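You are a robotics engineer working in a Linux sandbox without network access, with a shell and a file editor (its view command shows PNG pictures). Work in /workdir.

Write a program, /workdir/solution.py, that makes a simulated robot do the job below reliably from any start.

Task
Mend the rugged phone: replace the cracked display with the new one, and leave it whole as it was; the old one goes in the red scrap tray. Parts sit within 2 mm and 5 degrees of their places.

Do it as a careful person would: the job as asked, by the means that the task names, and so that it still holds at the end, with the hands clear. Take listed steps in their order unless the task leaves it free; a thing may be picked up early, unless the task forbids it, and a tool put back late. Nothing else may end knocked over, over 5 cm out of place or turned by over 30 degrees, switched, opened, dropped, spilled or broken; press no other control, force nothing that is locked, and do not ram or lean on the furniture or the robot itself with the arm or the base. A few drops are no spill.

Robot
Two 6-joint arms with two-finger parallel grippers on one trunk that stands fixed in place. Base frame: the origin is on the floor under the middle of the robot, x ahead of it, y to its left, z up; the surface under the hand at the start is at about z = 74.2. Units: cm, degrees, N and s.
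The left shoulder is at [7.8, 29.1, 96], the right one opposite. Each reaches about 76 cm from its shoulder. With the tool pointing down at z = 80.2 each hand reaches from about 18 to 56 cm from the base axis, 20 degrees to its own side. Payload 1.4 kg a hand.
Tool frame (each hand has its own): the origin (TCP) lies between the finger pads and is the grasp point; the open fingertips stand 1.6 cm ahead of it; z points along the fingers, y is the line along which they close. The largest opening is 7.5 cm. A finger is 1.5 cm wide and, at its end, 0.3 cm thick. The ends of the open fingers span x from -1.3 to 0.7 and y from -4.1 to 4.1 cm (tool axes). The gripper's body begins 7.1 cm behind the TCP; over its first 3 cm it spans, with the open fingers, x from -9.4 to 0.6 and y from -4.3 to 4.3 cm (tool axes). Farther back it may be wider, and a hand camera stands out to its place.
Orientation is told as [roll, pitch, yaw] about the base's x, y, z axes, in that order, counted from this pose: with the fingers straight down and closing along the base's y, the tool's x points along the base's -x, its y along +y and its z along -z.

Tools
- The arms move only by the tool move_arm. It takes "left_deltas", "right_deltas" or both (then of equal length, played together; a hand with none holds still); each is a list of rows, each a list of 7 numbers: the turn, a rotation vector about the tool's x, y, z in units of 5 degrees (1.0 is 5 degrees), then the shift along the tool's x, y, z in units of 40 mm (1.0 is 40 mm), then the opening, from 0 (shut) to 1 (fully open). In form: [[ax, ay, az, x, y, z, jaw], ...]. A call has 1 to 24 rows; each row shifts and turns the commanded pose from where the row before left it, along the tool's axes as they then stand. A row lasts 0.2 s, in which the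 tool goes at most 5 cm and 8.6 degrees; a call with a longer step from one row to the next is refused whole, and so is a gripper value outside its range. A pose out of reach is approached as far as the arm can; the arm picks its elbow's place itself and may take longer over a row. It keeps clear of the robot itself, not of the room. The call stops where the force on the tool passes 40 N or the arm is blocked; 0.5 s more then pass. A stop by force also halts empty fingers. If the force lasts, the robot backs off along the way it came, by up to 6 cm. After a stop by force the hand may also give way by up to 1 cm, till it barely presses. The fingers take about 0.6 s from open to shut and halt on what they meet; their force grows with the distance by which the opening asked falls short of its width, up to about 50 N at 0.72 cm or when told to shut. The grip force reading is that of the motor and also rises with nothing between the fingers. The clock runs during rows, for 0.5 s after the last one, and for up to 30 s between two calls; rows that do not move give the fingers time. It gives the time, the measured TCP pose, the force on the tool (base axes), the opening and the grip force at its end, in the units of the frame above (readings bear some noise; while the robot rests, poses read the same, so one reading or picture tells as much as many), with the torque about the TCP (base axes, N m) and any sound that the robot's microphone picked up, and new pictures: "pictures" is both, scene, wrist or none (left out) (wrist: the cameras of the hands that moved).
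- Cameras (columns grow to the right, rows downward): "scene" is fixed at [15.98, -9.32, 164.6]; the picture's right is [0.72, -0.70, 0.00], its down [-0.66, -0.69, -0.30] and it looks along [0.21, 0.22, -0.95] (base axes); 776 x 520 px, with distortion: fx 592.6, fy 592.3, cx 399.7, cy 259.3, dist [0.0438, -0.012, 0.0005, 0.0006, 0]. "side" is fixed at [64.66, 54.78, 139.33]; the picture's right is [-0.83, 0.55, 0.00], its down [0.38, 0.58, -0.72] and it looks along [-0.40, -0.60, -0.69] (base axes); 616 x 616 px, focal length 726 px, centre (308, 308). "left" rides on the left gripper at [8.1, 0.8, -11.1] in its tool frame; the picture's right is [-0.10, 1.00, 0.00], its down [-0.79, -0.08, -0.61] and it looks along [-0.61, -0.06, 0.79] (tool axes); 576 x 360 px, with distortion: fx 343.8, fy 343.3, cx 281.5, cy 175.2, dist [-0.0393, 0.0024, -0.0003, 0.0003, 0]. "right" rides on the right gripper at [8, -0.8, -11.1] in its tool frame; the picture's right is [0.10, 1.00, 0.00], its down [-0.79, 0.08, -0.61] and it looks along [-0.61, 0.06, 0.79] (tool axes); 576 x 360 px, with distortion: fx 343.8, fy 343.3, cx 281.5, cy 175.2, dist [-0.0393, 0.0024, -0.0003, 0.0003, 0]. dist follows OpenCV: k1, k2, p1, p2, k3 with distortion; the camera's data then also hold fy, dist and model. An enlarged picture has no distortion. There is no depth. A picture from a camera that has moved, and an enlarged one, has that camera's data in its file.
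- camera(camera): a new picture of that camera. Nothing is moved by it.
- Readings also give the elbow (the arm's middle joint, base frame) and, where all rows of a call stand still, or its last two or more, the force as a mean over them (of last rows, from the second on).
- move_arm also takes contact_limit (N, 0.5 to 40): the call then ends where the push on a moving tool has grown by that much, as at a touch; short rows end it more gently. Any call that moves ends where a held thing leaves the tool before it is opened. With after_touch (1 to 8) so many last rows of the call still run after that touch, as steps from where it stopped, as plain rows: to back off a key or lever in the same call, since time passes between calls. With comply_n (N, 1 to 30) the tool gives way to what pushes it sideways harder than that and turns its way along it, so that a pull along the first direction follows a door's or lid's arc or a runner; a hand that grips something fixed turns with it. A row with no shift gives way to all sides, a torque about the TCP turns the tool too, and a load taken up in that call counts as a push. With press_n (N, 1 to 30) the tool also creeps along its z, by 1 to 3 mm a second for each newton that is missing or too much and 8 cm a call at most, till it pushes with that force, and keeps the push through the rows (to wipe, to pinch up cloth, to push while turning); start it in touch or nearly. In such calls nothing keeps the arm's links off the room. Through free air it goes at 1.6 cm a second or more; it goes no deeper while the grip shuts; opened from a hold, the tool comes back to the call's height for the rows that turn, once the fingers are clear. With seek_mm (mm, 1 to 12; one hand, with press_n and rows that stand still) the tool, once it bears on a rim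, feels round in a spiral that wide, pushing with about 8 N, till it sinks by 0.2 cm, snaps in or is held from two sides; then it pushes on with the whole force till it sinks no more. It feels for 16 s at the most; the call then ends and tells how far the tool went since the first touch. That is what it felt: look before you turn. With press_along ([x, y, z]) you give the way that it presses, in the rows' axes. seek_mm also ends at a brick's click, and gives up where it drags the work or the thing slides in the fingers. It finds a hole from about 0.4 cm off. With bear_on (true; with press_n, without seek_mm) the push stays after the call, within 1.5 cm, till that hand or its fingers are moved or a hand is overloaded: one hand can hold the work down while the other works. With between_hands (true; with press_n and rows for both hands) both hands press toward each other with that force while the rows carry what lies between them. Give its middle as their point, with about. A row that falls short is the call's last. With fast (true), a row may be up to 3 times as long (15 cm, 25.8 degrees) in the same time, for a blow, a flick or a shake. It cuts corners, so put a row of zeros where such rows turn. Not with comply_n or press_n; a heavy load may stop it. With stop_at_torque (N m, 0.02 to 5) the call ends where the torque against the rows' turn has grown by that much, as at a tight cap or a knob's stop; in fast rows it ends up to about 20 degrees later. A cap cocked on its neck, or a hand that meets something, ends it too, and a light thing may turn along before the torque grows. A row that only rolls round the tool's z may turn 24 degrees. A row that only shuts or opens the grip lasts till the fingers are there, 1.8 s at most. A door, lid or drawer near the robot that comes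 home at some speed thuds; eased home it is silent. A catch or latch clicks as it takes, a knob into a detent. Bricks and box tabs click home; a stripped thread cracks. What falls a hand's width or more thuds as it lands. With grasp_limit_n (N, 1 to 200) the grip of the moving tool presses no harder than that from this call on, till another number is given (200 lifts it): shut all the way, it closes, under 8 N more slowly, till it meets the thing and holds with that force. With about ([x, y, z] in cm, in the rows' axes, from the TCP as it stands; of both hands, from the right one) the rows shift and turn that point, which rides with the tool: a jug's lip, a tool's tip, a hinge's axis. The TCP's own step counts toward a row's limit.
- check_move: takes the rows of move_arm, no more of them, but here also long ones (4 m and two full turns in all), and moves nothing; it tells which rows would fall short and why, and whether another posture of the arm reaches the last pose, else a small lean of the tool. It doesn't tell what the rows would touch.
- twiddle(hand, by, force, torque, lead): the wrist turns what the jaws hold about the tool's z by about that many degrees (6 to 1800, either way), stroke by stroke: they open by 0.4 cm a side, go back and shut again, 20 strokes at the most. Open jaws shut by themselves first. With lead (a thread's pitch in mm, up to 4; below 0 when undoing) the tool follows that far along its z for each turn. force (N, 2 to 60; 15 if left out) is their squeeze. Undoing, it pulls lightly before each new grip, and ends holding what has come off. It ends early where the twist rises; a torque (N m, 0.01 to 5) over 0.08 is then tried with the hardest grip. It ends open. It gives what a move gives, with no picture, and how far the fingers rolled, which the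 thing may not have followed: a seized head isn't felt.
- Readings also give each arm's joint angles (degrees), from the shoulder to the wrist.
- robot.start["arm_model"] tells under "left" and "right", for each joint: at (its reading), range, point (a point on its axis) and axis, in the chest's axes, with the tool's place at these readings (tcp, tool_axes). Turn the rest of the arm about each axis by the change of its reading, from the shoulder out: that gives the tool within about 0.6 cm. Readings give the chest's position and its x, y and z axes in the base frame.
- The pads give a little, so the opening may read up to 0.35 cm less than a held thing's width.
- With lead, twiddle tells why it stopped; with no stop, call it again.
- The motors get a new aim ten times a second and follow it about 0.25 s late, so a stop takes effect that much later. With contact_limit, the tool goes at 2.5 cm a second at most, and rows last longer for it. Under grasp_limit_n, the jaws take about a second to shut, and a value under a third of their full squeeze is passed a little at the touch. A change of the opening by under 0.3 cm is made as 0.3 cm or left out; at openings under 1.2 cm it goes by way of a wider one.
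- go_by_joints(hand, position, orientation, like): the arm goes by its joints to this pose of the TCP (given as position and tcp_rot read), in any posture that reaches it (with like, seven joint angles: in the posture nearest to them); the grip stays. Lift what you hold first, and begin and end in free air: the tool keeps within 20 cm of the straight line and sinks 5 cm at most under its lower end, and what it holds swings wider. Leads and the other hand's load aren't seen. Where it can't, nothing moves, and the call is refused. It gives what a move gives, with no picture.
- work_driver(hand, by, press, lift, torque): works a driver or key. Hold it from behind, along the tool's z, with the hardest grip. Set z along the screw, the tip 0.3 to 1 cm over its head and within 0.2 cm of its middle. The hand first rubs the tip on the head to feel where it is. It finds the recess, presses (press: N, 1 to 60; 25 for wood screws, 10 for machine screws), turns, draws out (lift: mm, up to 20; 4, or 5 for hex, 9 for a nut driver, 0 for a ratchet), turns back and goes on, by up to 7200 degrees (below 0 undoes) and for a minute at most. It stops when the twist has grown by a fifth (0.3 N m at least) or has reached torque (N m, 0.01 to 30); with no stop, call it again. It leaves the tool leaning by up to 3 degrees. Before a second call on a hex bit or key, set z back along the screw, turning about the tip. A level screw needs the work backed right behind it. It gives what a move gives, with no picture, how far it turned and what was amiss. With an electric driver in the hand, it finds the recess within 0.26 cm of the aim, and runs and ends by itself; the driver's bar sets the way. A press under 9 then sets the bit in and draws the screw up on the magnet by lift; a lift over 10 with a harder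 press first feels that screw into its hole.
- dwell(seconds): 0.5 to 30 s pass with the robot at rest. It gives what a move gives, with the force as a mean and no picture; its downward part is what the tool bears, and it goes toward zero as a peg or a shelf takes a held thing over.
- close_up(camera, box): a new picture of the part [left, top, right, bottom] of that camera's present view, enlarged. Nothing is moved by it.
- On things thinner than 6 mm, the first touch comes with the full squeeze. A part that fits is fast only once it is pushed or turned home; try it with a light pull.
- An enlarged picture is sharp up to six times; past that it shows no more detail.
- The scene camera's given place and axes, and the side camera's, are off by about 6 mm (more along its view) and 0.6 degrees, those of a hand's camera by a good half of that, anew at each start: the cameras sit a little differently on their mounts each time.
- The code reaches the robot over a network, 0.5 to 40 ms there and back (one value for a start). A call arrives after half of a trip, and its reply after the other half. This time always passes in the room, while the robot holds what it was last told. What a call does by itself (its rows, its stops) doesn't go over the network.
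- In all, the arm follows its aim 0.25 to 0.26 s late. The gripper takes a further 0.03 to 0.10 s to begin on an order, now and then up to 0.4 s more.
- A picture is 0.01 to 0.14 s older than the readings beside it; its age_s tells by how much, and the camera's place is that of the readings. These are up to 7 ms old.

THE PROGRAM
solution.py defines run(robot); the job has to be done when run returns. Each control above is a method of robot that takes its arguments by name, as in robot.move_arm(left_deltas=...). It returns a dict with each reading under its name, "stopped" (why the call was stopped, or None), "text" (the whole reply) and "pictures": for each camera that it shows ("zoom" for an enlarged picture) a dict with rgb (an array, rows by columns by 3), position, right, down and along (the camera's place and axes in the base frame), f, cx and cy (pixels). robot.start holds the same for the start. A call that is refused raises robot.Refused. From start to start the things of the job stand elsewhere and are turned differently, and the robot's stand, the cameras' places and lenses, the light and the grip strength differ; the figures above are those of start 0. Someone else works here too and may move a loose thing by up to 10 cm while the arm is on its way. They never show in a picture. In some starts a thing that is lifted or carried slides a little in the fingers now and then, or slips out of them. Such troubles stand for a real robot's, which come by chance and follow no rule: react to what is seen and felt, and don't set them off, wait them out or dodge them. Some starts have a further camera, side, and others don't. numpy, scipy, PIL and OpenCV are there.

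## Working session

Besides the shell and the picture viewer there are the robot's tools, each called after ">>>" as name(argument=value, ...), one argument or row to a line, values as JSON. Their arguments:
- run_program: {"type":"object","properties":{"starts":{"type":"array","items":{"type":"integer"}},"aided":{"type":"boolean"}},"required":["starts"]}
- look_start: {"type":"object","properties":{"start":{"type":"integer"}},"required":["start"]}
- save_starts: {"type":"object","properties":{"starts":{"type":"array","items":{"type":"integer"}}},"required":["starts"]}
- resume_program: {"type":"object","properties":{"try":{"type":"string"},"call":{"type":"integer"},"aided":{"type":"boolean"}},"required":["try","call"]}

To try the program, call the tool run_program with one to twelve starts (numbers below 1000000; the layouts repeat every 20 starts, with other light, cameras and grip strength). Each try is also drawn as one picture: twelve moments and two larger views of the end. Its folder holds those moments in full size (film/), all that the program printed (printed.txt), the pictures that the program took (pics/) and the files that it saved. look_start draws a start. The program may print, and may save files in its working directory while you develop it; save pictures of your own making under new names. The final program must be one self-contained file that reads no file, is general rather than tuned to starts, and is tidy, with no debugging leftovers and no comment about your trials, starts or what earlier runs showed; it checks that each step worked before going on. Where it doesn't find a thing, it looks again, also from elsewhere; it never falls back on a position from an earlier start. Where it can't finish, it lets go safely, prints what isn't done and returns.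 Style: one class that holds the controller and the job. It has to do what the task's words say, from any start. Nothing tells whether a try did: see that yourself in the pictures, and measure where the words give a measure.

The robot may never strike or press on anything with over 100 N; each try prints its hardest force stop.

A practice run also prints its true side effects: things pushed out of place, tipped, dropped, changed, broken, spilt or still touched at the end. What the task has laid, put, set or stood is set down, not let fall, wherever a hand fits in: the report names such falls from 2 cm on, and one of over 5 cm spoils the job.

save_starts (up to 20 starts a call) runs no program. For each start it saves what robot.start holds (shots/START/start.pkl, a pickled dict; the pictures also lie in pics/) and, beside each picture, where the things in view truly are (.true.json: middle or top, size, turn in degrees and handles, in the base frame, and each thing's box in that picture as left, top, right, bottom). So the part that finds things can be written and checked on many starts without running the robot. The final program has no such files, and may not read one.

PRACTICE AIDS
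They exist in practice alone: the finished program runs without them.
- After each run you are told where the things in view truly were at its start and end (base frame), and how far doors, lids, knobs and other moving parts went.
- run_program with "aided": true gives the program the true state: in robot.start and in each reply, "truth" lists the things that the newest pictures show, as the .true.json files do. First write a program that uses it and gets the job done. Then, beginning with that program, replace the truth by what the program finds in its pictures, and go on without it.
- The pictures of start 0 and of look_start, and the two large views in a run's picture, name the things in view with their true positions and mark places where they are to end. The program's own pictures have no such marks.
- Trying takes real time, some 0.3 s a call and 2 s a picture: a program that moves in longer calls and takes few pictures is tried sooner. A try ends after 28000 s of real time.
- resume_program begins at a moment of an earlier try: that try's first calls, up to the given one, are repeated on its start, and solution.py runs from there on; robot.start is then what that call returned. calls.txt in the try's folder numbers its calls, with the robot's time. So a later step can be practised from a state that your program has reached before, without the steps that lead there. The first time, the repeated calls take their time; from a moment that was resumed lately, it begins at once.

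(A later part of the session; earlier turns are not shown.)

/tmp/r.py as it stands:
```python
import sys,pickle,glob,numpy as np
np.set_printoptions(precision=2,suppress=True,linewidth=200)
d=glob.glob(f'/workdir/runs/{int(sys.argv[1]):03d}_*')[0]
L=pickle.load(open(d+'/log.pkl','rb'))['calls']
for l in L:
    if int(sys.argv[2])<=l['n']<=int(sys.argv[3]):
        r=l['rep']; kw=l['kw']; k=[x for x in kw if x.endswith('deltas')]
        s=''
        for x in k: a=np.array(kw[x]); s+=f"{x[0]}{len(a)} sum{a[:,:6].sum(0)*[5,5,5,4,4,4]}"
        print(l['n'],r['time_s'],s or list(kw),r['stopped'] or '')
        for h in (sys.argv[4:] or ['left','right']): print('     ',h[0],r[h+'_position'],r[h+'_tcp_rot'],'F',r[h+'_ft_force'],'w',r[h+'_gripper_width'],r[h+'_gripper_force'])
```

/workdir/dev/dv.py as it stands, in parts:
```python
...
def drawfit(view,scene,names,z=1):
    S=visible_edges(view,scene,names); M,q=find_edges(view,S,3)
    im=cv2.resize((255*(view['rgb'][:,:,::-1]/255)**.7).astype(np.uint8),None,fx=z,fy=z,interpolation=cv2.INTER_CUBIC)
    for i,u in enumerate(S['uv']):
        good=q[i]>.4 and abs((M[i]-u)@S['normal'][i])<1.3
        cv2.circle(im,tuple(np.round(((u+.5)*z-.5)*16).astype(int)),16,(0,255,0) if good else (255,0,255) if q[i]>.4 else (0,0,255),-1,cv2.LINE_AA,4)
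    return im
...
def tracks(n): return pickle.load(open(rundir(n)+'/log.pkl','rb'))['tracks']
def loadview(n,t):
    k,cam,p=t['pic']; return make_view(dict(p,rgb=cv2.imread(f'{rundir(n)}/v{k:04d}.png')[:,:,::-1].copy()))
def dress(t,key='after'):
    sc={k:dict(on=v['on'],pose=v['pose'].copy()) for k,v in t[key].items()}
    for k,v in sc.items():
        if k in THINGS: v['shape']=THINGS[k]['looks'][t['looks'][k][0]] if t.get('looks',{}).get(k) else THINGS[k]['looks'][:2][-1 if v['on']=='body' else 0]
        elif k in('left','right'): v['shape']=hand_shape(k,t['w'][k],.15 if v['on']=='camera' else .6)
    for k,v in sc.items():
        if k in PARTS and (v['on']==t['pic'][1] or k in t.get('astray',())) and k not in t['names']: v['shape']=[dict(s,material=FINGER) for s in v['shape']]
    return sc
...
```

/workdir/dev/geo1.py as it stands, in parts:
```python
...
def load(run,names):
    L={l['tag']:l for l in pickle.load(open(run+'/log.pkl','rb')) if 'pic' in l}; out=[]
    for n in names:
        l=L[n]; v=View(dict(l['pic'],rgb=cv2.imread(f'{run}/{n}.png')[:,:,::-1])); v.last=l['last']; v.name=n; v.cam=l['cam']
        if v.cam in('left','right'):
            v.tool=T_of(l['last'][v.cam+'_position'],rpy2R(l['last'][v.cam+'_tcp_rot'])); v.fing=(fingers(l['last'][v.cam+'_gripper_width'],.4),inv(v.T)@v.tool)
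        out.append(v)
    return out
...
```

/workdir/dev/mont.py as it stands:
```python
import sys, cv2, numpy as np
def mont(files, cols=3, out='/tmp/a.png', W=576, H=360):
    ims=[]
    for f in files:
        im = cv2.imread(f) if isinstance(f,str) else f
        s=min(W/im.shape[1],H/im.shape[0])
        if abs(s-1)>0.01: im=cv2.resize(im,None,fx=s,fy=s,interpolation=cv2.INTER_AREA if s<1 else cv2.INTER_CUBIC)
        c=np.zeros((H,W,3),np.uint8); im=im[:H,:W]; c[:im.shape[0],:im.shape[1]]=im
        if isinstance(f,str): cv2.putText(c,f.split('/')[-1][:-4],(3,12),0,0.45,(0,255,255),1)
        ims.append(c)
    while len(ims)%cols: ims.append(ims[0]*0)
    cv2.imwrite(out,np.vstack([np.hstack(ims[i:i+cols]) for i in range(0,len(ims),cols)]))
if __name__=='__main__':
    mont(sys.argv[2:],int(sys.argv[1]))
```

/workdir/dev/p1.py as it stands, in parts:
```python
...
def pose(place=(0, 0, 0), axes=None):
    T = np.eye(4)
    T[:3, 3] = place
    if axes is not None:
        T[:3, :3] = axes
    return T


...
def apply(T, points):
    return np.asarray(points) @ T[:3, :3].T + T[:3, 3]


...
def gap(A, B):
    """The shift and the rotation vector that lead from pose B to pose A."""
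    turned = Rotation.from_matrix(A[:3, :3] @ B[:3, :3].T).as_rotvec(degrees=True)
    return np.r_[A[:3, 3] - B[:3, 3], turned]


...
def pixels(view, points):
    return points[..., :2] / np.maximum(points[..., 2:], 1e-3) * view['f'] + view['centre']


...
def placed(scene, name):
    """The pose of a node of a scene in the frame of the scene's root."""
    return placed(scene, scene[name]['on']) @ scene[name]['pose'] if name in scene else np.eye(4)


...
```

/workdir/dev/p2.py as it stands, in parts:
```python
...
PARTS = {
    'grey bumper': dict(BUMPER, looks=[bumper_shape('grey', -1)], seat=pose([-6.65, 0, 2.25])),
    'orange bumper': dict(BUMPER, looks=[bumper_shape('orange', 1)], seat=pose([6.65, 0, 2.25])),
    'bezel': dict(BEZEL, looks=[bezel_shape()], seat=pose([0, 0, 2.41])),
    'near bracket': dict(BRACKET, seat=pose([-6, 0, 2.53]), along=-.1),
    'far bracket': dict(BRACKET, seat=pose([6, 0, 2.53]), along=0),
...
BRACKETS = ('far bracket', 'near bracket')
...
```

```bash
cd /workdir; cat dev/r.py; sed -n '/^\[424\] =====/,/^\[440\]/p' runs/057_start86/dev.txt | cut -c1-200; python3 dev/r.py 57:86 424 436 left; sed -n '/^\[503\] =====/,/^\[520\]/p' runs/057_start85/dev.txt | cut -c1-200
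```

```text
import sys,pickle,glob,numpy as np
np.set_printoptions(precision=2,suppress=True,linewidth=200)
a=sys.argv[1].split(':'); d=glob.glob(f'/workdir/runs/{int(a[0]):03d}_start'+(a[1] if a[1:] else '*'))[0]
L=pickle.load(open(d+'/log.pkl','rb'))['calls']
for l in L:
    if int(sys.argv[2])<=l['n']<=int(sys.argv[3]):
        r=l['rep']; kw=l['kw']; k=[x for x in kw if x.endswith('deltas')]
        s=''
        for x in k: a=np.array(kw[x]); s+=f"{x[0]}{len(a)} sum{a[:,:6].sum(0)*[5,5,5,4,4,4]}"
        print(l['n'],r['time_s'],s or list(kw),r['stopped'] or '')
        for h in (sys.argv[4:] or ['left','right']): print('     ',h[0],r[h+'_position'],r[h+'_tcp_rot'],'F',r[h+'_ft_force'],'w',r[h+'_gripper_width'],r[h+'_gripper_force'])
[424] =====  near bracket t=568
[428]    see l near br s2 1.00 near [ 0.1   0.31 -0.17  0.01 -0.04  0.15]
[430]    see l near br s0.6 1.00 near [-0.1  -0.02  0.02 -0.   -0.03  0.05]
[432] STOPPED stopped in row 3 (left hand): the force on the tool passed its limit at 40 N (the readings are from after the stop); the commanded pose is now the measured one
[434] TROUBLE in command stopped in row 3 (left hand): the force on the tool passed its limit at 40 N (the readings are from after the stop); the commanded pose is now the measured one
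[441]    see l near br s2 1.00 near [-0.01 -0.05 -0.02  0.   -0.04 -0.23]
[443]    see l near br s0.6 0.98 near [ 0.01 -0.01  0.15  0.02 -0.07 -3.28]
[450]    see l near br s0 0.99 near [ 0.03 -0.03 -0.11 -0.02 -0.01  3.21]
[453]   grasp near bracket w=4.3 lean -0 held [-0.06 -0.   -0.05  0.07  0.24 -0.  ]
[455]    see l near br s0.4 1.00 near [-0.06 -0.   -0.02 -0.16 -0.06  0.24]
[455]   measure_hold near bracket [ 0.07 -0.    1.77]
[458]    see l fixture s1.5 0.98 slack[-0.05  0.2   0.12  0.17 -0.33 -0.13]
[458]    see l near br s0 0.62
[458]    see l near br s0.8 0.85 near [ 0.04 -0.01 -0.   -0.08 -0.02  0.1 ]
[461]    see l fixture s0 0.96 slack[-0.05 -0.01 -0.01 -0.06  0.16 -0.06]
[461]    see l near br s0 0.95
[461]   align near bracket (0, 0.3) -> [-0.04  0.23]
[462]   lower near bracket [-0.17  0.3   0.12 -0.23  0.56 -0.05]
[463]    see l fixture s0 0.97 slack[ 0.06  0.06  0.09 -0.19 -0.02 -0.  ]
[463]    see l near br s0 0.97
[463]   feel near bracket [-0.2   0.24  0.33 -0.42  0.58 -0.03] hold [ 0.11 -0.    1.65] TRUE [31.7, 9.8, 77.3] [77.1, 77.5] t1
[467]    see l fixture s0 0.96 slack[-0.05 -0.1  -0.11  0.2  -0.    0.05]
[467]    see l near br s0 0.91
[467]   align near bracket [0. 0.] -> [0.03 0.02]
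[468]   lower near bracket [-0.07  0.09  0.14 -0.21  0.3  -0.04]
[469]    see l fixture s0 0.97 slack[ 0.07  0.06  0.15 -0.12  0.11  0.03]
[469]    see l near br s0 0.95
[469]   sits near bracket False [ 0.01  0.03  0.29 -0.33  0.19 -0.01] [0] TRUE [32.0, 9.6, 77.2] [77.0, 77.4] t1
[475]    see l fixture s0 0.96 slack[-0.01 -0.05 -0.1   0.06  0.11  0.22]
[475]    see l near br s0 0.99
[475]   align near bracket [0. 0.] -> [0.06 0.03]
[476]   lower near bracket [-0.02  0.06  0.2  -0.15  0.21  0.33]
[477]    see l fixture s0 0.96 slack[ 0.04  0.05  0.09 -0.08  0.04  0.01]
[477]    see l near br s0 0.97
[477]   sits near bracket False [ 0.02  0.01  0.29 -0.23  0.17  0.34] [0] TRUE [32.0, 9.6, 77.2] [77.0, 77.4] t1
[481]    see l fixture s0 0.97 slack[-0.09 -0.08 -0.12  0.11 -0.09 -0.1 ]
[481]    see l near br s0 0.96
[485]    see l fixture s0 0.97 slack[ 0.04  0.02 -0.03  0.05  0.08  0.03]
[485]    see l near br s0 0.89
[485]   align near bracket [0.07 0.  ] -> [ 0.12 -0.04]
[486]   lower near bracket [0.03 0.02 0.18 0.38 0.14 0.3 ]
[487]    see l fixture s0 0.96 slack[ 0.07  0.06  0.12 -0.17  0.08  0.11]
[487]    see l near br s0 0.98
[487]   sits near bracket False [ 0.1  -0.05  0.29  0.21  0.07  0.41] [0] TRUE [32.0, 9.5, 77.2] [77.0, 77.4] t0
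[490]    see l fixture s0 0.95 slack[-0.05 -0.05 -0.03  0.1  -0.04 -0.19]
[490]    see l near br s0 0.98
[490]   align near bracket [-0.07  0.  ] -> [-0.05  0.02]
[491]   lower near bracket [-0.13  0.08 -0.01 -0.04 -0.15 -0.12]
[492]    see l fixture s0 0.96 slack[ 0.11  0.03  0.02 -0.07  0.04  0.01]
[492]    see l near br s0 0.85
[492]   sits near bracket True [-0.02  0.04  0.01 -0.12 -0.18 -0.11] [0] TRUE [31.9, 9.6, 76.9] [76.7, 77.1] t1
[496]    see l fixture s0.8 0.97 slack[-0.12 -0.08 -0.1   0.08 -0.14 -0.06] near [-0.05  0.04 -0.02  0.03  0.01 -0.59]
[496]    see l near br s0 1.00
[496]   sits near bracket True [-0.05  0.04 -0.02  0.03  0.01 -0.59] [] TRUE [31.9, 9.6, 76.9] [76.7, 77.1] t0
[496] =====  bezel t=629
[501]    see l bezel s2 0.99 bezel[-0.08 -0.09 -0.24  0.16  0.31  0.12]
[503]    see l bezel s0.6 0.99 bezel[ 0.02 -0.05 -0.03  0.22  0.18 -0.18]
[511]    see l bezel s0 0.99 bezel[ 0.03 -0.03  0.08 -0.11 -0.05  0.2 ]
[514]   grasp bezel w=5.93 lean 1 held [ 0.03 -0.    0.05 -0.02  0.04 -0.  ]
[516]    see l bezel s0.4 1.00 bezel[ 0.06 -0.02 -0.01 -0.02  0.03 -0.39]
[516]   measure_hold bezel [-4.02 -0.02  1.79]
[519]    see l fixture s1.5 0.98 slack[ 0.01  0.04  0.07 -0.1   0.16  0.18]
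[519]    see l bezel s0 0.98
[522]    see l fixture s0 0.98 slack[-0.07 -0.01 -0.06  0.13 -0.11 -0.19]
[522]    see l bezel s0 0.99
[522]   align bezel [-0.07  0.  ] -> [-0.12 -0.02]
[523]   lower bezel [-0.17  0.05  0.01  0.15 -0.05 -0.31]
[524]    see l fixture s0 0.98 slack[ 0.14  0.03  0.07 -0.    0.41 -0.02]
[524]    see l bezel s0 0.98
[524]   sits bezel True [-0.04  0.01  0.12  0.16 -0.46 -0.33] [0] TRUE [37.9, 9.5, 77.1] [76.7, 77.5] t0
[528]    see l fixture s0.8 0.98 slack[-0.12 -0.08 -0.12  0.   -0.49 -0.01] bezel[-0.04  0.01  0.11 -0.08  0.27 -0.34]
[528]    see l bezel s0 0.98
[528]   sits bezel True [-0.04  0.01  0.11 -0.08  0.27 -0.34] [] TRUE [37.9, 9.5, 77.1] [76.7, 77.4] t0
[529]   grip w=5.04
[533]    see l fixture s1.2 0.97 slack[ 0.05  0.04  0.12 -0.38  0.11 -0.08]
[542] HEARD snap
stops so far: 1, the hardest at 40 N
[543]   press bezel True [-0.04  0.01  0.11 -0.08  0.27 -0.34]
[545]    see l fixture s0.8 0.98 slack[-0.04 -0.07 -0.12  0.19  0.09  0.4 ]
[545]    see l bezel s0 0.98
[545]   sits bezel True [-0. -0. -0.  0.  0. -0.] [] TRUE [38.0, 9.5, 77.0] [76.6, 77.3] t0
[545] =====  orange bumper t=676
[551]    see l orange  s2 1.00 orang[-0.06 -0.14 -0.06 -0.01  0.12 -0.09]
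[553]    see l orange  s0.6 1.00 orang[ 0.03 -0.01  0.05  0.    0.12 -0.1 ]
[558]    see l orange  s0 0.95 orang[ 0.05 -0.02  0.04 -0.    0.02  0.07]
[560]   grasp orange bumper w=6.35 lean 0 held [ 0.09  0.    0.04  0.14 -0.03 -0.  ]
[562]    see l orange  s0.4 0.92 orang[ 0.05  0.   -0.04  0.07  0.04 -0.09]
[562]   measure_hold orange bumper [-0.09  0.    2.05]
[566]    see l fixture s1.5 0.97 slack[ 0.07 -0.14  0.06 -0.34  0.23 -0.05]
[566]    see l orange  s0 0.84
[576]    see l fixture s0 0.96 slack[-0.1  -0.03 -0.11  0.15 -0.1  -0.15]
[576]    see l orange  s0 0.91
[579]    see l fixture s0 0.96 slack[ 0.    0.01 -0.04  0.   -0.01  0.13]
[579]    see l orange  s0 0.83
[579]   align orange bumper [0.15 0.  ] -> [ 0.16 -0.02]
[580]   lower orange bumper [ 0.09  0.01  0.81  0.28 -0.07  0.19]
[587] HEARD snap
stops so far: 1, the hardest at 40 N
[588]   press orange bumper True [ 0.04 -0.02 -0.21 -0.16 -0.56  0.14]
[592]    see l fixture s0.8 0.96 slack[ 0.04 -0.02  0.03 -0.16 -0.09 -0.25]
[592]    see l orange  s0 0.95
[592]   sits orange bumper True [-0.  0. -0. -0. -0.  0.] [] TRUE [44.6, 9.5, 77.1] [76.4, 77.9] t0
[592] =====  grey bumper t=719
[598]    see l grey bu s2 0.87 grey [ 0.05  0.27 -0.05 -0.    0.01  0.14]
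[600]    see l grey bu s0.6 0.95 grey [ 0.05  0.07  0.   -0.01  0.    0.22]
[605]    see l grey bu s0 0.97 grey [ 0.05 -0.02  0.04 -0.    0.   -0.2 ]
[607]   grasp grey bumper w=6.35 lean 0 held [ 0.03  0.    0.02  0.07  0.03 -0.  ]
[609]    see l grey bu s0.4 0.75 grey [ 0.01  0.    0.02  0.06  0.   -0.09]
[609]   measure_hold grey bumper [ 0.01 -0.    2.01]
[612]    see l fixture s1.5 0.99 slack[ 0.03  0.28  0.13  0.62 -0.19  0.2 ]
[612]    see l grey bu s0 0.98
[617]    see l fixture s0 0.96 slack[-0.04  0.1   0.07 -0.12 -0.03 -0.11]
[617]    see l grey bu s0 1.00
[619]    see l fixture s0 0.96 slack[-0.01 -0.01 -0.01  0.04 -0.1   0.02]
[619]    see l grey bu s0 0.98
[619]   align grey bumper [-0.15  0.  ] -> [-0.18  0.03]
[620]   lower grey bumper [-0.42  0.15  0.49  0.84  0.57  0.13]
[627] HEARD snap
stops so far: 1, the hardest at 40 N
[628]   press grey bumper True [ 0.07 -0.05  0.06 -0.05  0.27 -0.1 ]
[632]    see l fixture s0.8 0.92 slack[-0.13 -0.11 -0.1  -0.61  0.75 -0.16]
[632]    see l grey bu s0 0.78
[632]   sits grey bumper True [ 0. -0.  0.  0.  0. -0.] [] TRUE [31.4, 9.5, 77.1] [76.4, 77.9] t0
[632] ===== withdraw t=756
426 571.4 l9 sum[ -3.66   0.86  -1.42  17.8  -11.25   4.77] 
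      l [26.62, -2.11, 77.93] [3.0, -1.5, -1.2] F [0.4, -0.9, 1.9] w 5.7 0.0
427 572.2 ['hand', 'position', 'orientation', 'like'] 
      l [26.59, -2.1, 77.68] [3.1, -1.4, -0.9] F [-0.7, 1.2, 2.0] w 5.7 0.0
429 573.4 l3 sum[ 1.07  1.43  0.68 -0.11  0.42  1.59] 
      l [27.19, -1.9, 76.25] [2.7, -1.2, -0.4] F [-0.2, -1.0, 1.1] w 5.7 0.0
431 574.3 ['hand', 'position', 'orientation', 'like'] 
      l [27.25, -2.36, 76.41] [2.0, -1.9, -0.7] F [3.4, -3.0, -2.5] w 5.7 0.1
432 575.5 l3 sum[-4.67  2.06 -1.36  0.99  1.97  3.49] stopped in row 3 (left hand): the force on the tool passed its limit at 40 N (the readings are from after the stop); the commanded pose is now the measured one
      l [27.24, -2.19, 75.85] [2.1, -1.7, -0.5] F [0.7, 0.9, 2.4] w 5.68 0.0
433 576.2 ['hand', 'position', 'orientation', 'like'] 
      l [27.24, -2.19, 75.86] [2.1, -1.7, -0.5] F [-0.4, 0.7, 0.8] w 5.7 0.0
434 577.0 ['hand', 'position', 'orientation', 'like'] 
      l [27.24, -2.19, 75.86] [2.1, -1.7, -0.5] F [0.6, 0.1, 0.7] w 5.7 0.1
435 577.7 l1 sum[ 0.02  0.14 -0.11  0.07  0.03 -0.03] 
      l [27.22, -2.2, 75.86] [2.1, -1.7, -0.5] F [-0.6, -0.2, 0.8] w 5.7 0.0
436 581.0 l14 sum[ 1.6  -1.33 -0.04 -0.77 -0.38 -9.17] 
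      l [27.17, -2.14, 83.47] [2.0, -1.7, -0.5] F [-1.1, 0.9, -1.5] w 5.7 0.1
[503] =====  grey bumper t=705
[508]    see l grey bu s2 0.00 grey [0. 0. 0. 0. 0. 0.]
[508]   lose grey bumper [31.7  32.57 74.2   1.58]
[508] TROUBLE in expect the grey bumper was not where it had been
[515]    TRUTH grey bumper [38.0, 34.1, 74.9] yaw -95.0 tilt 0
[515]    see s grey bu s1.5 0.97 grey [-0.04 -0.06  0.43  0.79  1.14  2.7 ]
[515]   seek grey bumper [38.09 32.91 74.26 -4.81] tilt [0.82 1.12]
[520]    see l fixture s2 0.00 slack[0. 0. 0. 0. 0. 0.]
```

```bash
cd /workdir; python3 - <<'E'
import pickle,numpy as np
np.set_printoptions(precision=2,suppress=True,linewidth=200)
L=pickle.load(open('runs/057_start86/log.pkl','rb'))['calls']
for l in L:
    if 426<=l['n']<=434:
        kw=l['kw']; print(l['n'],{k:np.array(v).round(2).tolist() if not isinstance(v,str) else v for k,v in kw.items() if k!='like'}, l['rep']['left_joint angles'],l['rep']['left_position'])
E
rm -f /tmp/a.png; python3 dev/dv.py 57:86 1 2 428 430; ls runs/057_start86/film | head -20
```

```text
426 {'left_deltas': [[-0.16, -0.07, -0.24, 0.69, -0.45, 0.23, 0.76], [0.01, -0.04, -0.01, 0.59, -0.43, -0.03, 0.76], [0.01, -0.04, -0.01, 0.59, -0.43, -0.03, 0.76], [0.01, -0.04, -0.01, 0.59, -0.43, -0.03, 0.76], [0.01, -0.04, -0.01, 0.59, -0.43, -0.04, 0.76], [-0.29, 0.24, 0.02, 0.42, -0.11, 0.43, 0.76], [-0.29, 0.24, 0.02, 0.41, -0.12, 0.44, 0.76], [-0.02, -0.08, -0.02, 0.58, -0.42, 0.22, 0.76], [0.0, 0.0, 0.0, 0.0, 0.0, 0.0, 0.76]]} [53.4, 42.8, 0.0, 92.8, 45.8, 93.0, 52.3] [26.62, -2.11, 77.93]
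427 {'hand': 'left', 'position': [26.6, -1.93, 76.74], 'orientation': [4.14, -1.42, -0.25]} [53.4, 43.2, 0.0, 92.8, 45.6, 93.0, 52.6] [26.59, -2.1, 77.68]
429 {'left_deltas': [[0.1, 0.36, 0.17, 0.07, 0.14, 0.28, 0.76], [0.12, -0.07, -0.04, -0.1, -0.03, 0.11, 0.76], [0.0, 0.0, 0.0, 0.0, 0.0, 0.0, 0.76]]} [52.3, 45.1, 0.0, 93.2, 43.1, 92.6, 52.0] [27.19, -1.9, 76.25]
431 {'hand': 'left', 'position': [27.52, -3.35, 77.71], 'orientation': [-0.47, -3.51, -1.01]} [52.7, 44.8, 0.0, 93.1, 42.5, 92.7, 52.1] [27.25, -2.36, 76.41]
432 {'left_deltas': [[-0.94, 0.44, -0.25, 0.25, 0.5, 0.8, 0.76], [0.0, -0.03, -0.02, -0.0, -0.0, 0.07, 0.76], [0.0, -0.0, 0.0, 0.0, 0.0, 0.0, 0.76]]} [52.6, 45.4, 0.0, 93.5, 41.7, 92.6, 52.1] [27.24, -2.19, 75.85]
433 {'hand': 'left', 'position': [27.24, -2.19, 75.85], 'orientation': [2.1, -1.7, -0.5]} [52.6, 45.4, 0.0, 93.5, 41.7, 92.6, 52.1] [27.24, -2.19, 75.86]
434 {'hand': 'right', 'position': [27.34, -36.38, 94.92], 'orientation': [-1.0, -2.1, -0.4]} [52.6, 45.4, 0.0, 93.5, 41.7, 92.6, 52.1] [27.24, -2.19, 75.86]
00_0s.png
01_22s.png
02_47s.png
03_84s.png
04_125s.png
05_175s.png
06_222s.png
07_315s.png
08_470s.png
09_612s.png
10_679s.png
11_764s.png
```

```bash
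cd /workdir; ls runs/057_start88/film; python3 -c "
from PIL import Image; print(Image.open('runs/057_start88/film.png').size)"
```

```text
00_0s.png
01_9s.png
02_52s.png
03_74s.png
04_111s.png
05_168s.png
06_241s.png
07_299s.png
08_428s.png
09_529s.png
10_688s.png
11_757s.png
(1280, 1000)
```

View /workdir/runs/057_start88/film.png

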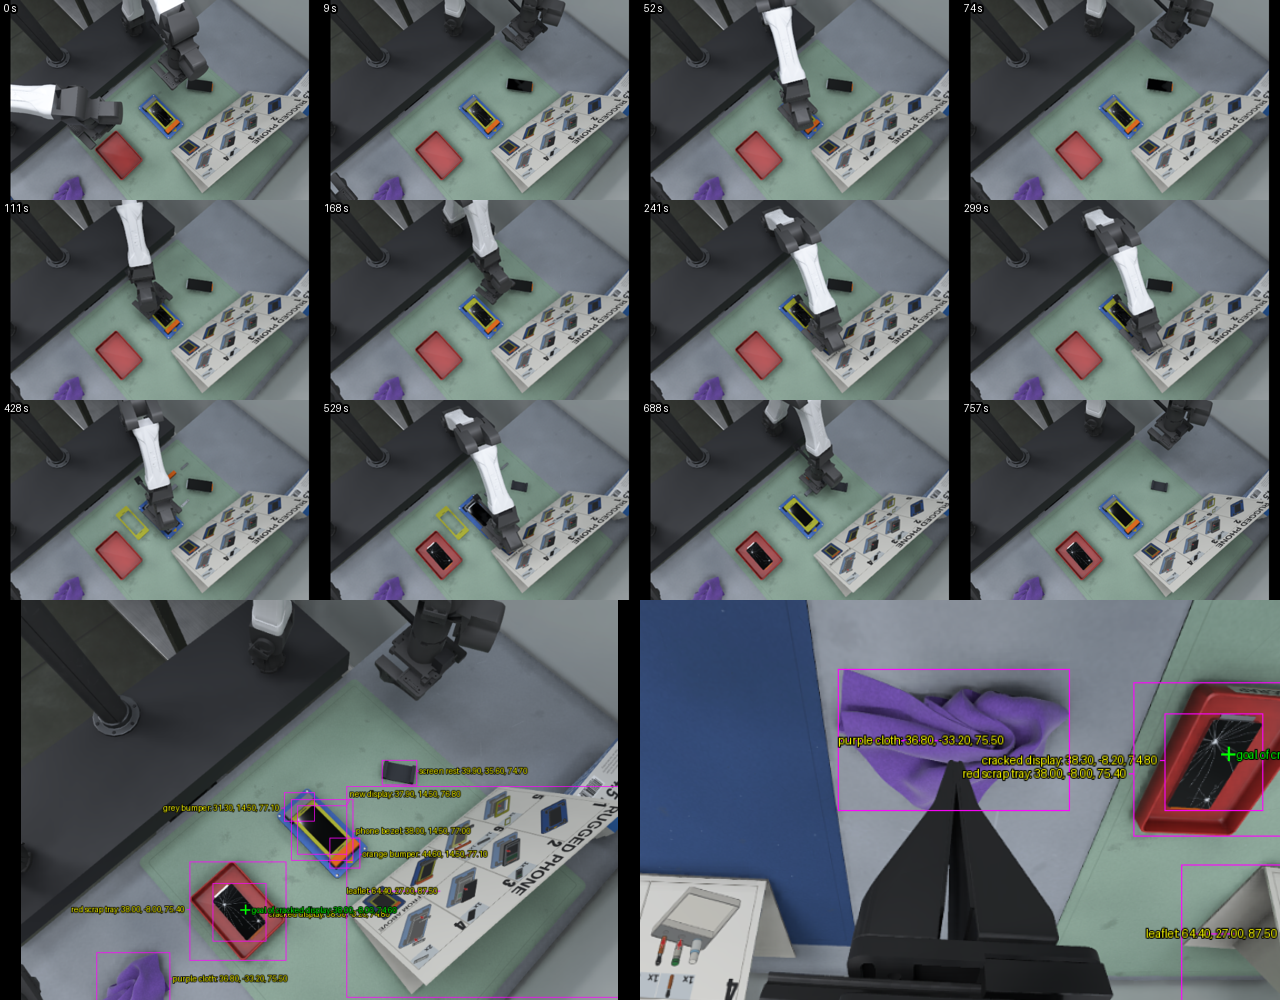

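```bash
cd /workdir; cat > /tmp/s.py <<'E'
import sys; sys.path.insert(0,'/workdir/dev')
from dv import *
for run in sys.argv[1:]:
    T=tracks(run); out={}
    for i,t in enumerate(T):
        for n in BRACKETS+('cracked display',):
            if n in t['spreads'] and t['after'][n]['on']=='body' and 'slack' in t['spreads'] and t['r']>.6:
                first='new display' in t['after'] and t['after']['new display']['on']=='bench' and t['after']['cracked display']['on']=='body'
                out.setdefault((n,first),[]).append(np.r_[gap(t['after'][n]['pose'],pose(PARTS[n]['seat'][:3,3].round(1)))[[0,1,2,5]],t['r'],T[i+1]['r']])
    for k,v in out.items(): print(run,k,np.array(v[-1]),len(v))
E
python3 /tmp/s.py 57:85 57:86 57:87 57:88 52:80 52:81 52:83 52:84 49:60 49:71 | sort -k2,4; sed -n '/^\[343\]/,/^\[367\]/p' runs/057_start88/dev.txt | cut -c1-200; rm -f /tmp/a.png; python3 dev/dv.py 57:88 1 2 343 347 359 367
```

```text
49:60 ('cracked display', True) [ 0.03  0.01 -0.    0.31  0.93  0.82] 3
49:71 ('cracked display', True) [0.06 0.04 0.03 0.11 0.9  0.42] 3
52:80 ('cracked display', True) [0.   0.02 0.01 0.14 0.87 0.61] 3
52:81 ('cracked display', True) [0.05 0.08 0.04 0.87 0.88 0.92] 3
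52:83 ('cracked display', True) [0.04 0.04 0.02 0.07 0.8  0.49] 3
52:84 ('cracked display', True) [ 0.05  0.01 -0.01  0.34  0.92  0.91] 3
57:85 ('cracked display', True) [0.01 0.07 0.03 0.16 0.92 0.84] 3
57:86 ('cracked display', True) [-0.16  0.06  0.13  4.63  0.88  0.69] 3
57:87 ('cracked display', True) [-0.01  0.01  0.03 -0.28  0.94  0.77] 3
57:88 ('cracked display', True) [0.05 0.02 0.03 0.03 0.93 0.88] 3
49:60 ('far bracket', False) [-0.03  0.04  0.02 -0.35  0.89  0.74] 1
49:71 ('far bracket', False) [ 0.05  0.02  0.03 -0.05  0.92  0.75] 1
52:80 ('far bracket', False) [ 0.04 -0.    0.02 -0.64  0.89  0.76] 9
52:81 ('far bracket', False) [-0.02  0.02  0.01  0.01  0.93  1.  ] 1
52:83 ('far bracket', False) [-0.05 -0.01  0.03  0.1   0.88  0.74] 2
52:84 ('far bracket', False) [ 0.02  0.04  0.03 -0.46  0.89  0.71] 1
57:85 ('far bracket', False) [-0.05  0.01  0.04  0.17  0.87  0.62] 1
57:86 ('far bracket', False) [-0.1  -0.02  0.02 -0.77  0.86  0.57] 1
57:88 ('far bracket', False) [-0.03  0.03  0.04 -0.38  0.83  0.58] 5
49:60 ('far bracket', True) [-0.03  0.02  0.01  0.07  0.91  0.82] 3
49:71 ('far bracket', True) [-0.02  0.03  0.01  0.08  0.95  0.98] 3
52:80 ('far bracket', True) [ 0.02 -0.03  0.01  0.15  0.86  0.73] 3
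52:81 ('far bracket', True) [ 0.04  0.02  0.   -0.06  0.85  0.98] 3
52:83 ('far bracket', True) [-0.02  0.01  0.03 -0.1   0.87  0.64] 3
52:84 ('far bracket', True) [0.01 0.01 0.02 0.04 0.88 0.8 ] 3
57:85 ('far bracket', True) [-0.25  0.   -0.02 -0.17  0.85  0.41] 3
57:86 ('far bracket', True) [-0.88 -0.55 -0.01  0.79  0.83  0.62] 4
57:87 ('far bracket', True) [0.04 0.01 0.02 0.19 0.88 0.97] 3
57:88 ('far bracket', True) [-0.01  0.   -0.01 -0.27  0.84  0.75] 3
49:60 ('near bracket', False) [ 0.03 -0.02  0.02 -0.48  0.98  0.93] 1
49:71 ('near bracket', False) [-0.04 -0.04  0.01  0.02  0.98  0.98] 2
52:80 ('near bracket', False) [-0.08 -0.    0.02 -0.08  0.99  1.  ] 9
52:81 ('near bracket', False) [-0.06 -0.02  0.02  0.39  0.98  0.94] 1
52:83 ('near bracket', False) [ 0.01 -0.05  0.04 -0.35  0.94  0.75] 1
52:84 ('near bracket', False) [ 0.13  0.02  0.05 -0.01  0.82  0.18] 1
57:85 ('near bracket', False) [-0.02  0.04  0.01 -0.05  0.98  0.95] 1
57:86 ('near bracket', False) [-0.05  0.04  0.01 -0.59  0.97  1.  ] 1
57:88 ('near bracket', False) [-0.04  0.05 -0.    0.06  0.97  1.  ] 1
49:60 ('near bracket', True) [ 0.06 -0.01 -0.    0.    0.94  0.89] 3
49:71 ('near bracket', True) [ 0.03  0.04 -0.02 -0.29  0.96  0.89] 4
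52:80 ('near bracket', True) [ 0.07 -0.03 -0.   -0.08  0.96  0.89] 3
52:81 ('near bracket', True) [-0.01  0.01  0.   -0.16  0.95  0.85] 3
52:83 ('near bracket', True) [ 0.01  0.01 -0.   -0.08  0.94  0.89] 3
52:84 ('near bracket', True) [ 0.03  0.   -0.    0.09  0.94  0.86] 3
57:85 ('near bracket', True) [-0.01 -0.02  0.02  0.21  0.93  0.89] 3
57:86 ('near bracket', True) [ 0.09 -0.01 -0.06  0.25  0.92  1.  ] 4
57:87 ('near bracket', True) [ 0.04  0.03 -0.04 -0.24  0.96  0.9 ] 4
57:88 ('near bracket', True) [ 0.03 -0.03 -0.03 -0.06  0.91  0.87] 3
[343]    see l fixture s0 0.94 slack[-0.02 -0.01  0.06 -0.05  0.05 -0.05]
[343]    see l far bra s0 0.70
[343]    see l far bra s0.8 0.73 far b[ 0.04  0.01 -0.04 -0.08 -0.02  0.09]
[343]   sits far bracket True [-0.06  0.04  0.17  0.07  0.27  0.18] [0.15] TRUE [43.9, 14.6, 77.3] [77.1, 77.4] t0
[347]    see l fixture s0.8 0.92 slack[ 0.01 -0.01 -0.11  0.03 -0.31  0.01] far b[-0.17  0.04  0.07 -0.   -0.02 -0.06]
[347]    see l far bra s0 0.68
[347]   sits far bracket False [-0.17  0.04  0.07 -0.   -0.02 -0.06] [] TRUE [43.8, 14.6, 77.1] [76.7, 77.5] t26
[347] TROUBLE in check_seat the far bracket does not sit in its seat
[354]    see l fixture s2 0.85 slack[ 0.05  0.02  0.08 -0.11  0.09  0.2 ] far b[-0.02  0.    0.03  0.   -0.01 -0.01]
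[354]    see l far bra s0 0.64
[356]    see l fixture s0.6 0.83 slack[-0.08  0.06  0.03 -0.04  0.23 -0.21] far b[-0.02 -0.    0.03 -0.01 -0.01  0.09]
[356]    see l far bra s0 0.57
[361]    see l fixture s0 0.83 slack[-0.06 -0.01 -0.01  0.08  0.36  0.19] far b[-0.06 -0.    0.03 -0.   -0.02  0.02]
[361]    see l far bra s0 0.74
[363]   grasp far bracket w=4.3 lean -0 held [-0.18  0.   -0.04 -0.09  0.99  0.  ]
[367]    see l far bra s0.4 0.60 far b[-0.11 -0.    0.03 -0.05 -0.02  0.08][ WARN:0@0.300] global loadsave.cpp:275 findDecoder imread_('/workdir/runs/057_start88/v0359.png'): can't open/read file: check file path/integrity
Traceback (most recent call last):
  File "/workdir/dev/dv.py", line 35, in <module>
    show(sys.argv[1],[int(c) for c in sys.argv[4:]],int(sys.argv[2]),int(sys.argv[3]))
    ~~~~^^^^^^^^^^^^^^^^^^^^^^^^^^^^^^^^^^^^^^^^^^^^^^^^^^^^^^^^^^^^^^^^^^^^^^^^^^^^^^
  File "/workdir/dev/dv.py", line 33, in show
    mont(ims,cols,W=576*z,H=360*z)
    ~~~~^^^^^^^^^^^^^^^^^^^^^^^^^^
  File "/workdir/dev/mont.py", line 6, in mont
    s=min(W/im.shape[1],H/im.shape[0])
            ^^^^^^^^
AttributeError: 'NoneType' object has no attribute 'shape'
```

```bash
cd /workdir; sed -n '/=====  far bracket/,/grasp far/p' runs/057_start86/dev.txt | head -14| cut -c1-200; sed -n '/=====  far bracket/,/grasp far/p' runs/057_start85/dev.txt | head -8| cut -c1-200; ls runs/057_start86/v02[2-6]*
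```

```text
[223] =====  far bracket t=353
[228]    see l fixture s2 0.88 slack[ 0.05 -0.27  0.03 -0.03  1.02 -0.  ] far b[-0.23  0.   -0.01 -0.01 -0.01  0.05]
[228]    see l far bra s0 0.37
[228]    see l far bra s0 0.17
[228]    see l far bra s1.2 0.85 far b[-0.67 -0.54 -0.07  0.13  0.07 -0.07]
[230]    see l fixture s0.6 0.81 slack[ 0.04  0.02 -0.03  0.03 -0.14  0.04] far b[ 0.01 -0.02  0.02  0.   -0.    0.02]
[230]    see l far bra s0 0.63
[239]    see l fixture s0 0.79 slack[-0.02 -0.    0.07  0.12 -0.03  0.06] far b[ 0.    0.01 -0.   -0.01 -0.    0.12]
[239]    see l far bra s0 0.60
[249]   grip w=3.45
[257]    see l fixture s0 0.83 slack[ 0.07  0.02  0.    0.23 -0.06  0.04] far b[ 0.    0.    0.02 -0.05 -0.    0.68]
[257]    see l far bra s0 0.62
[267]   grasp far bracket w=4.44 lean 0 held [-0.16  0.   -0.43 -0.39  0.57  0.  ]
[368] =====  far bracket t=522
[213] =====  far bracket t=388
[218]    see l fixture s2 0.90 slack[ 0.1  -0.33  0.02  0.29  0.96  0.16] far b[-0.05  0.01 -0.    0.01 -0.01 -0.22]
[218]    see l far bra s0 0.74
[220]    see l fixture s0.6 0.87 slack[-0.    0.01 -0.01  0.06  0.01 -0.01] far b[-0.    0.01 -0.   -0.    0.   -0.04]
[220]    see l far bra s0 0.69
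[224]    see l fixture s0 0.85 slack[ 0.06  0.03 -0.   -0.02  0.3   0.08] far b[-0.2  -0.01 -0.04 -0.01 -0.01  0.09]
[224]    see l far bra s0 0.41
[226]   grasp far bracket w=4.29 lean 0 held [-0.22  0.   -0.03 -0.09  0.27 -0.  ]
runs/057_start86/v0223.png
runs/057_start86/v0228.png
runs/057_start86/v0230.png
runs/057_start86/v0239.png
runs/057_start86/v0257.png
```

```bash
cd /workdir; cat > /tmp/c.py <<'E'
import sys; sys.path.insert(0,'/workdir/dev')
from dv import *
# crops around a part: RUN:call ...
name=sys.argv[1].replace('_',' '); ims=[]
for a in sys.argv[2:]:
    run,c=a.rsplit(':',1); ts=[t for t in tracks(run) if t['pic'][0]==int(c)]; t=ts[-1]; v=loadview(run,t); sc=dress(t)
    uv=pixels(v,apply(placed(sc,name),[0,0,.2])); z=2
    raw=cv2.resize((255*(v['rgb'][:,:,::-1]/255)**.7).astype(np.uint8),None,fx=z,fy=z,interpolation=cv2.INTER_CUBIC)
    for im in (raw,drawfit(v,sc,[name],z)):
        im=cv2.getRectSubPix(im,(576,200),tuple(map(float,uv*z))); cv2.putText(im,a,(3,12),0,.45,(0,255,255),1); ims.append(im)
mont(ims,2,W=576,H=200)
E
rm -f /tmp/a.png; python3 /tmp/c.py far_bracket 57:86:228 57:86:239 57:85:224 57:88:347 57:86:424
```

```text
(no output)
```

View /tmp/a.png

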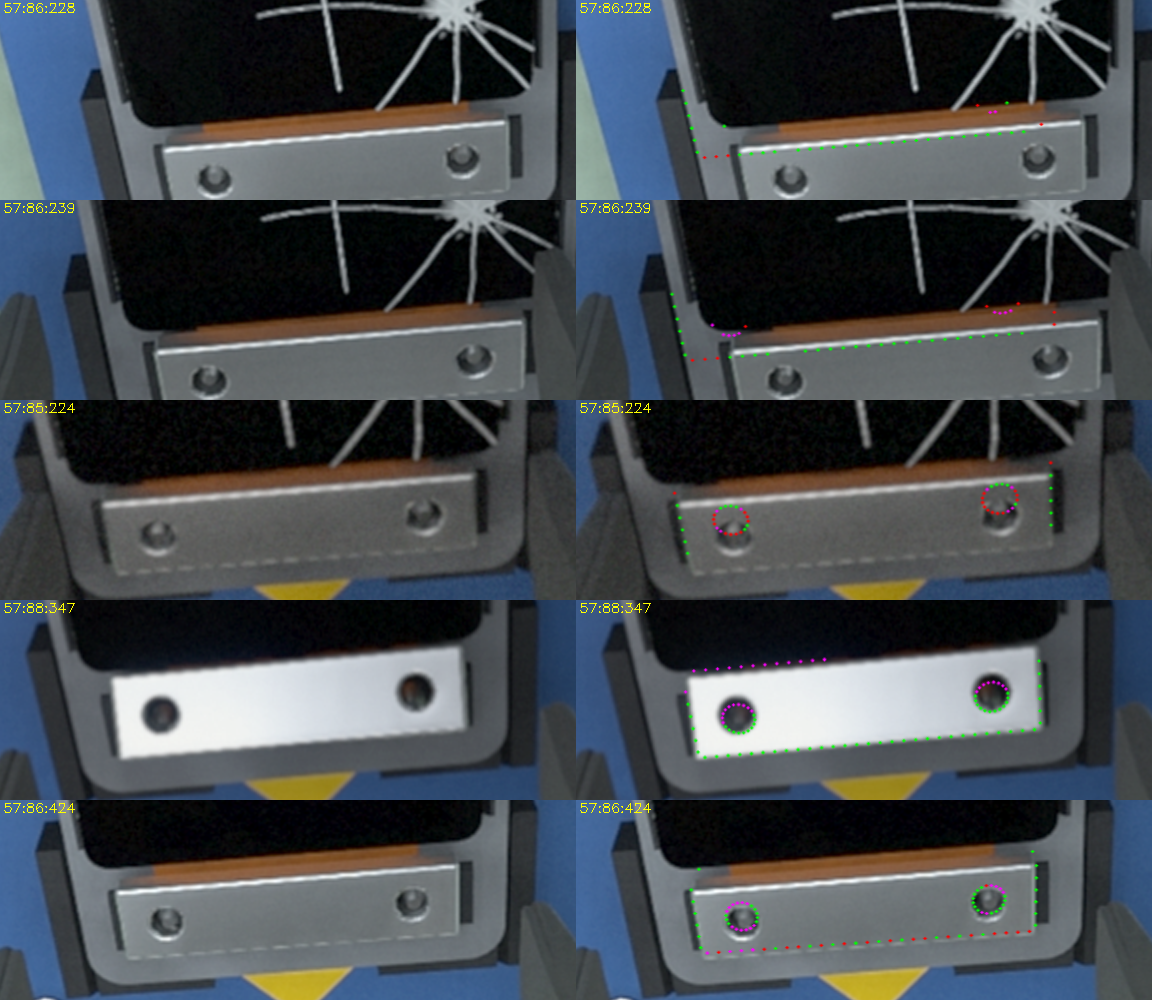

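```bash
cd /workdir; cat > /tmp/c2.py <<'E'
import sys; sys.path.insert(0,'/workdir/dev')
from dv import *
name=sys.argv[1].replace('_',' '); on=sys.argv[2]; ims=[]
for run in sys.argv[4:]:
    T=[t for t in tracks(run) if name in t['names'] and t['names'][0]==name and t['after'][name]['on']==on and t['looks'][name]!=[0]]
    cs=list(dict.fromkeys(t['pic'][0] for t in T))
    for k in eval(sys.argv[3]):
        if k>=len(cs) or not cs: continue
        t=[t for t in T if t['pic'][0]==cs[k]][-1]; v=loadview(run,t); sc=dress(t)
        uv=pixels(v,apply(placed(sc,name),[0,0,.2])); z=1.3
        raw=cv2.resize((255*(v['rgb'][:,:,::-1]/255)**.7).astype(np.uint8),None,fx=z,fy=z,interpolation=cv2.INTER_CUBIC)
        im=cv2.getRectSubPix(raw,(320,130),tuple(map(float,uv*z))); cv2.putText(im,f"{run}:{cs[k]} {t['r']:.2f}",(3,12),0,.4,(0,255,255),1); ims.append(im)
mont(ims,4,W=320,H=130)
E
rm -f /tmp/a.png; python3 /tmp/c2.py far_bracket body "[0,-1]" 57:85 57:86 57:87 57:88 52:80 52:81 52:83 52:84 49:60 49:71; cp /tmp/a.png /tmp/b.png; rm /tmp/a.png; python3 /tmp/c2.py far_bracket left "[0,1,2,-1]" 57:85 57:86 57:88 52:80 52:81 52:83; python3 -c "
import cv2,numpy as np; cv2.imwrite('/tmp/a.png',np.vstack([cv2.imread('/tmp/b.png'),cv2.imread('/tmp/a.png')]))"
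```

```text
(no output)
```

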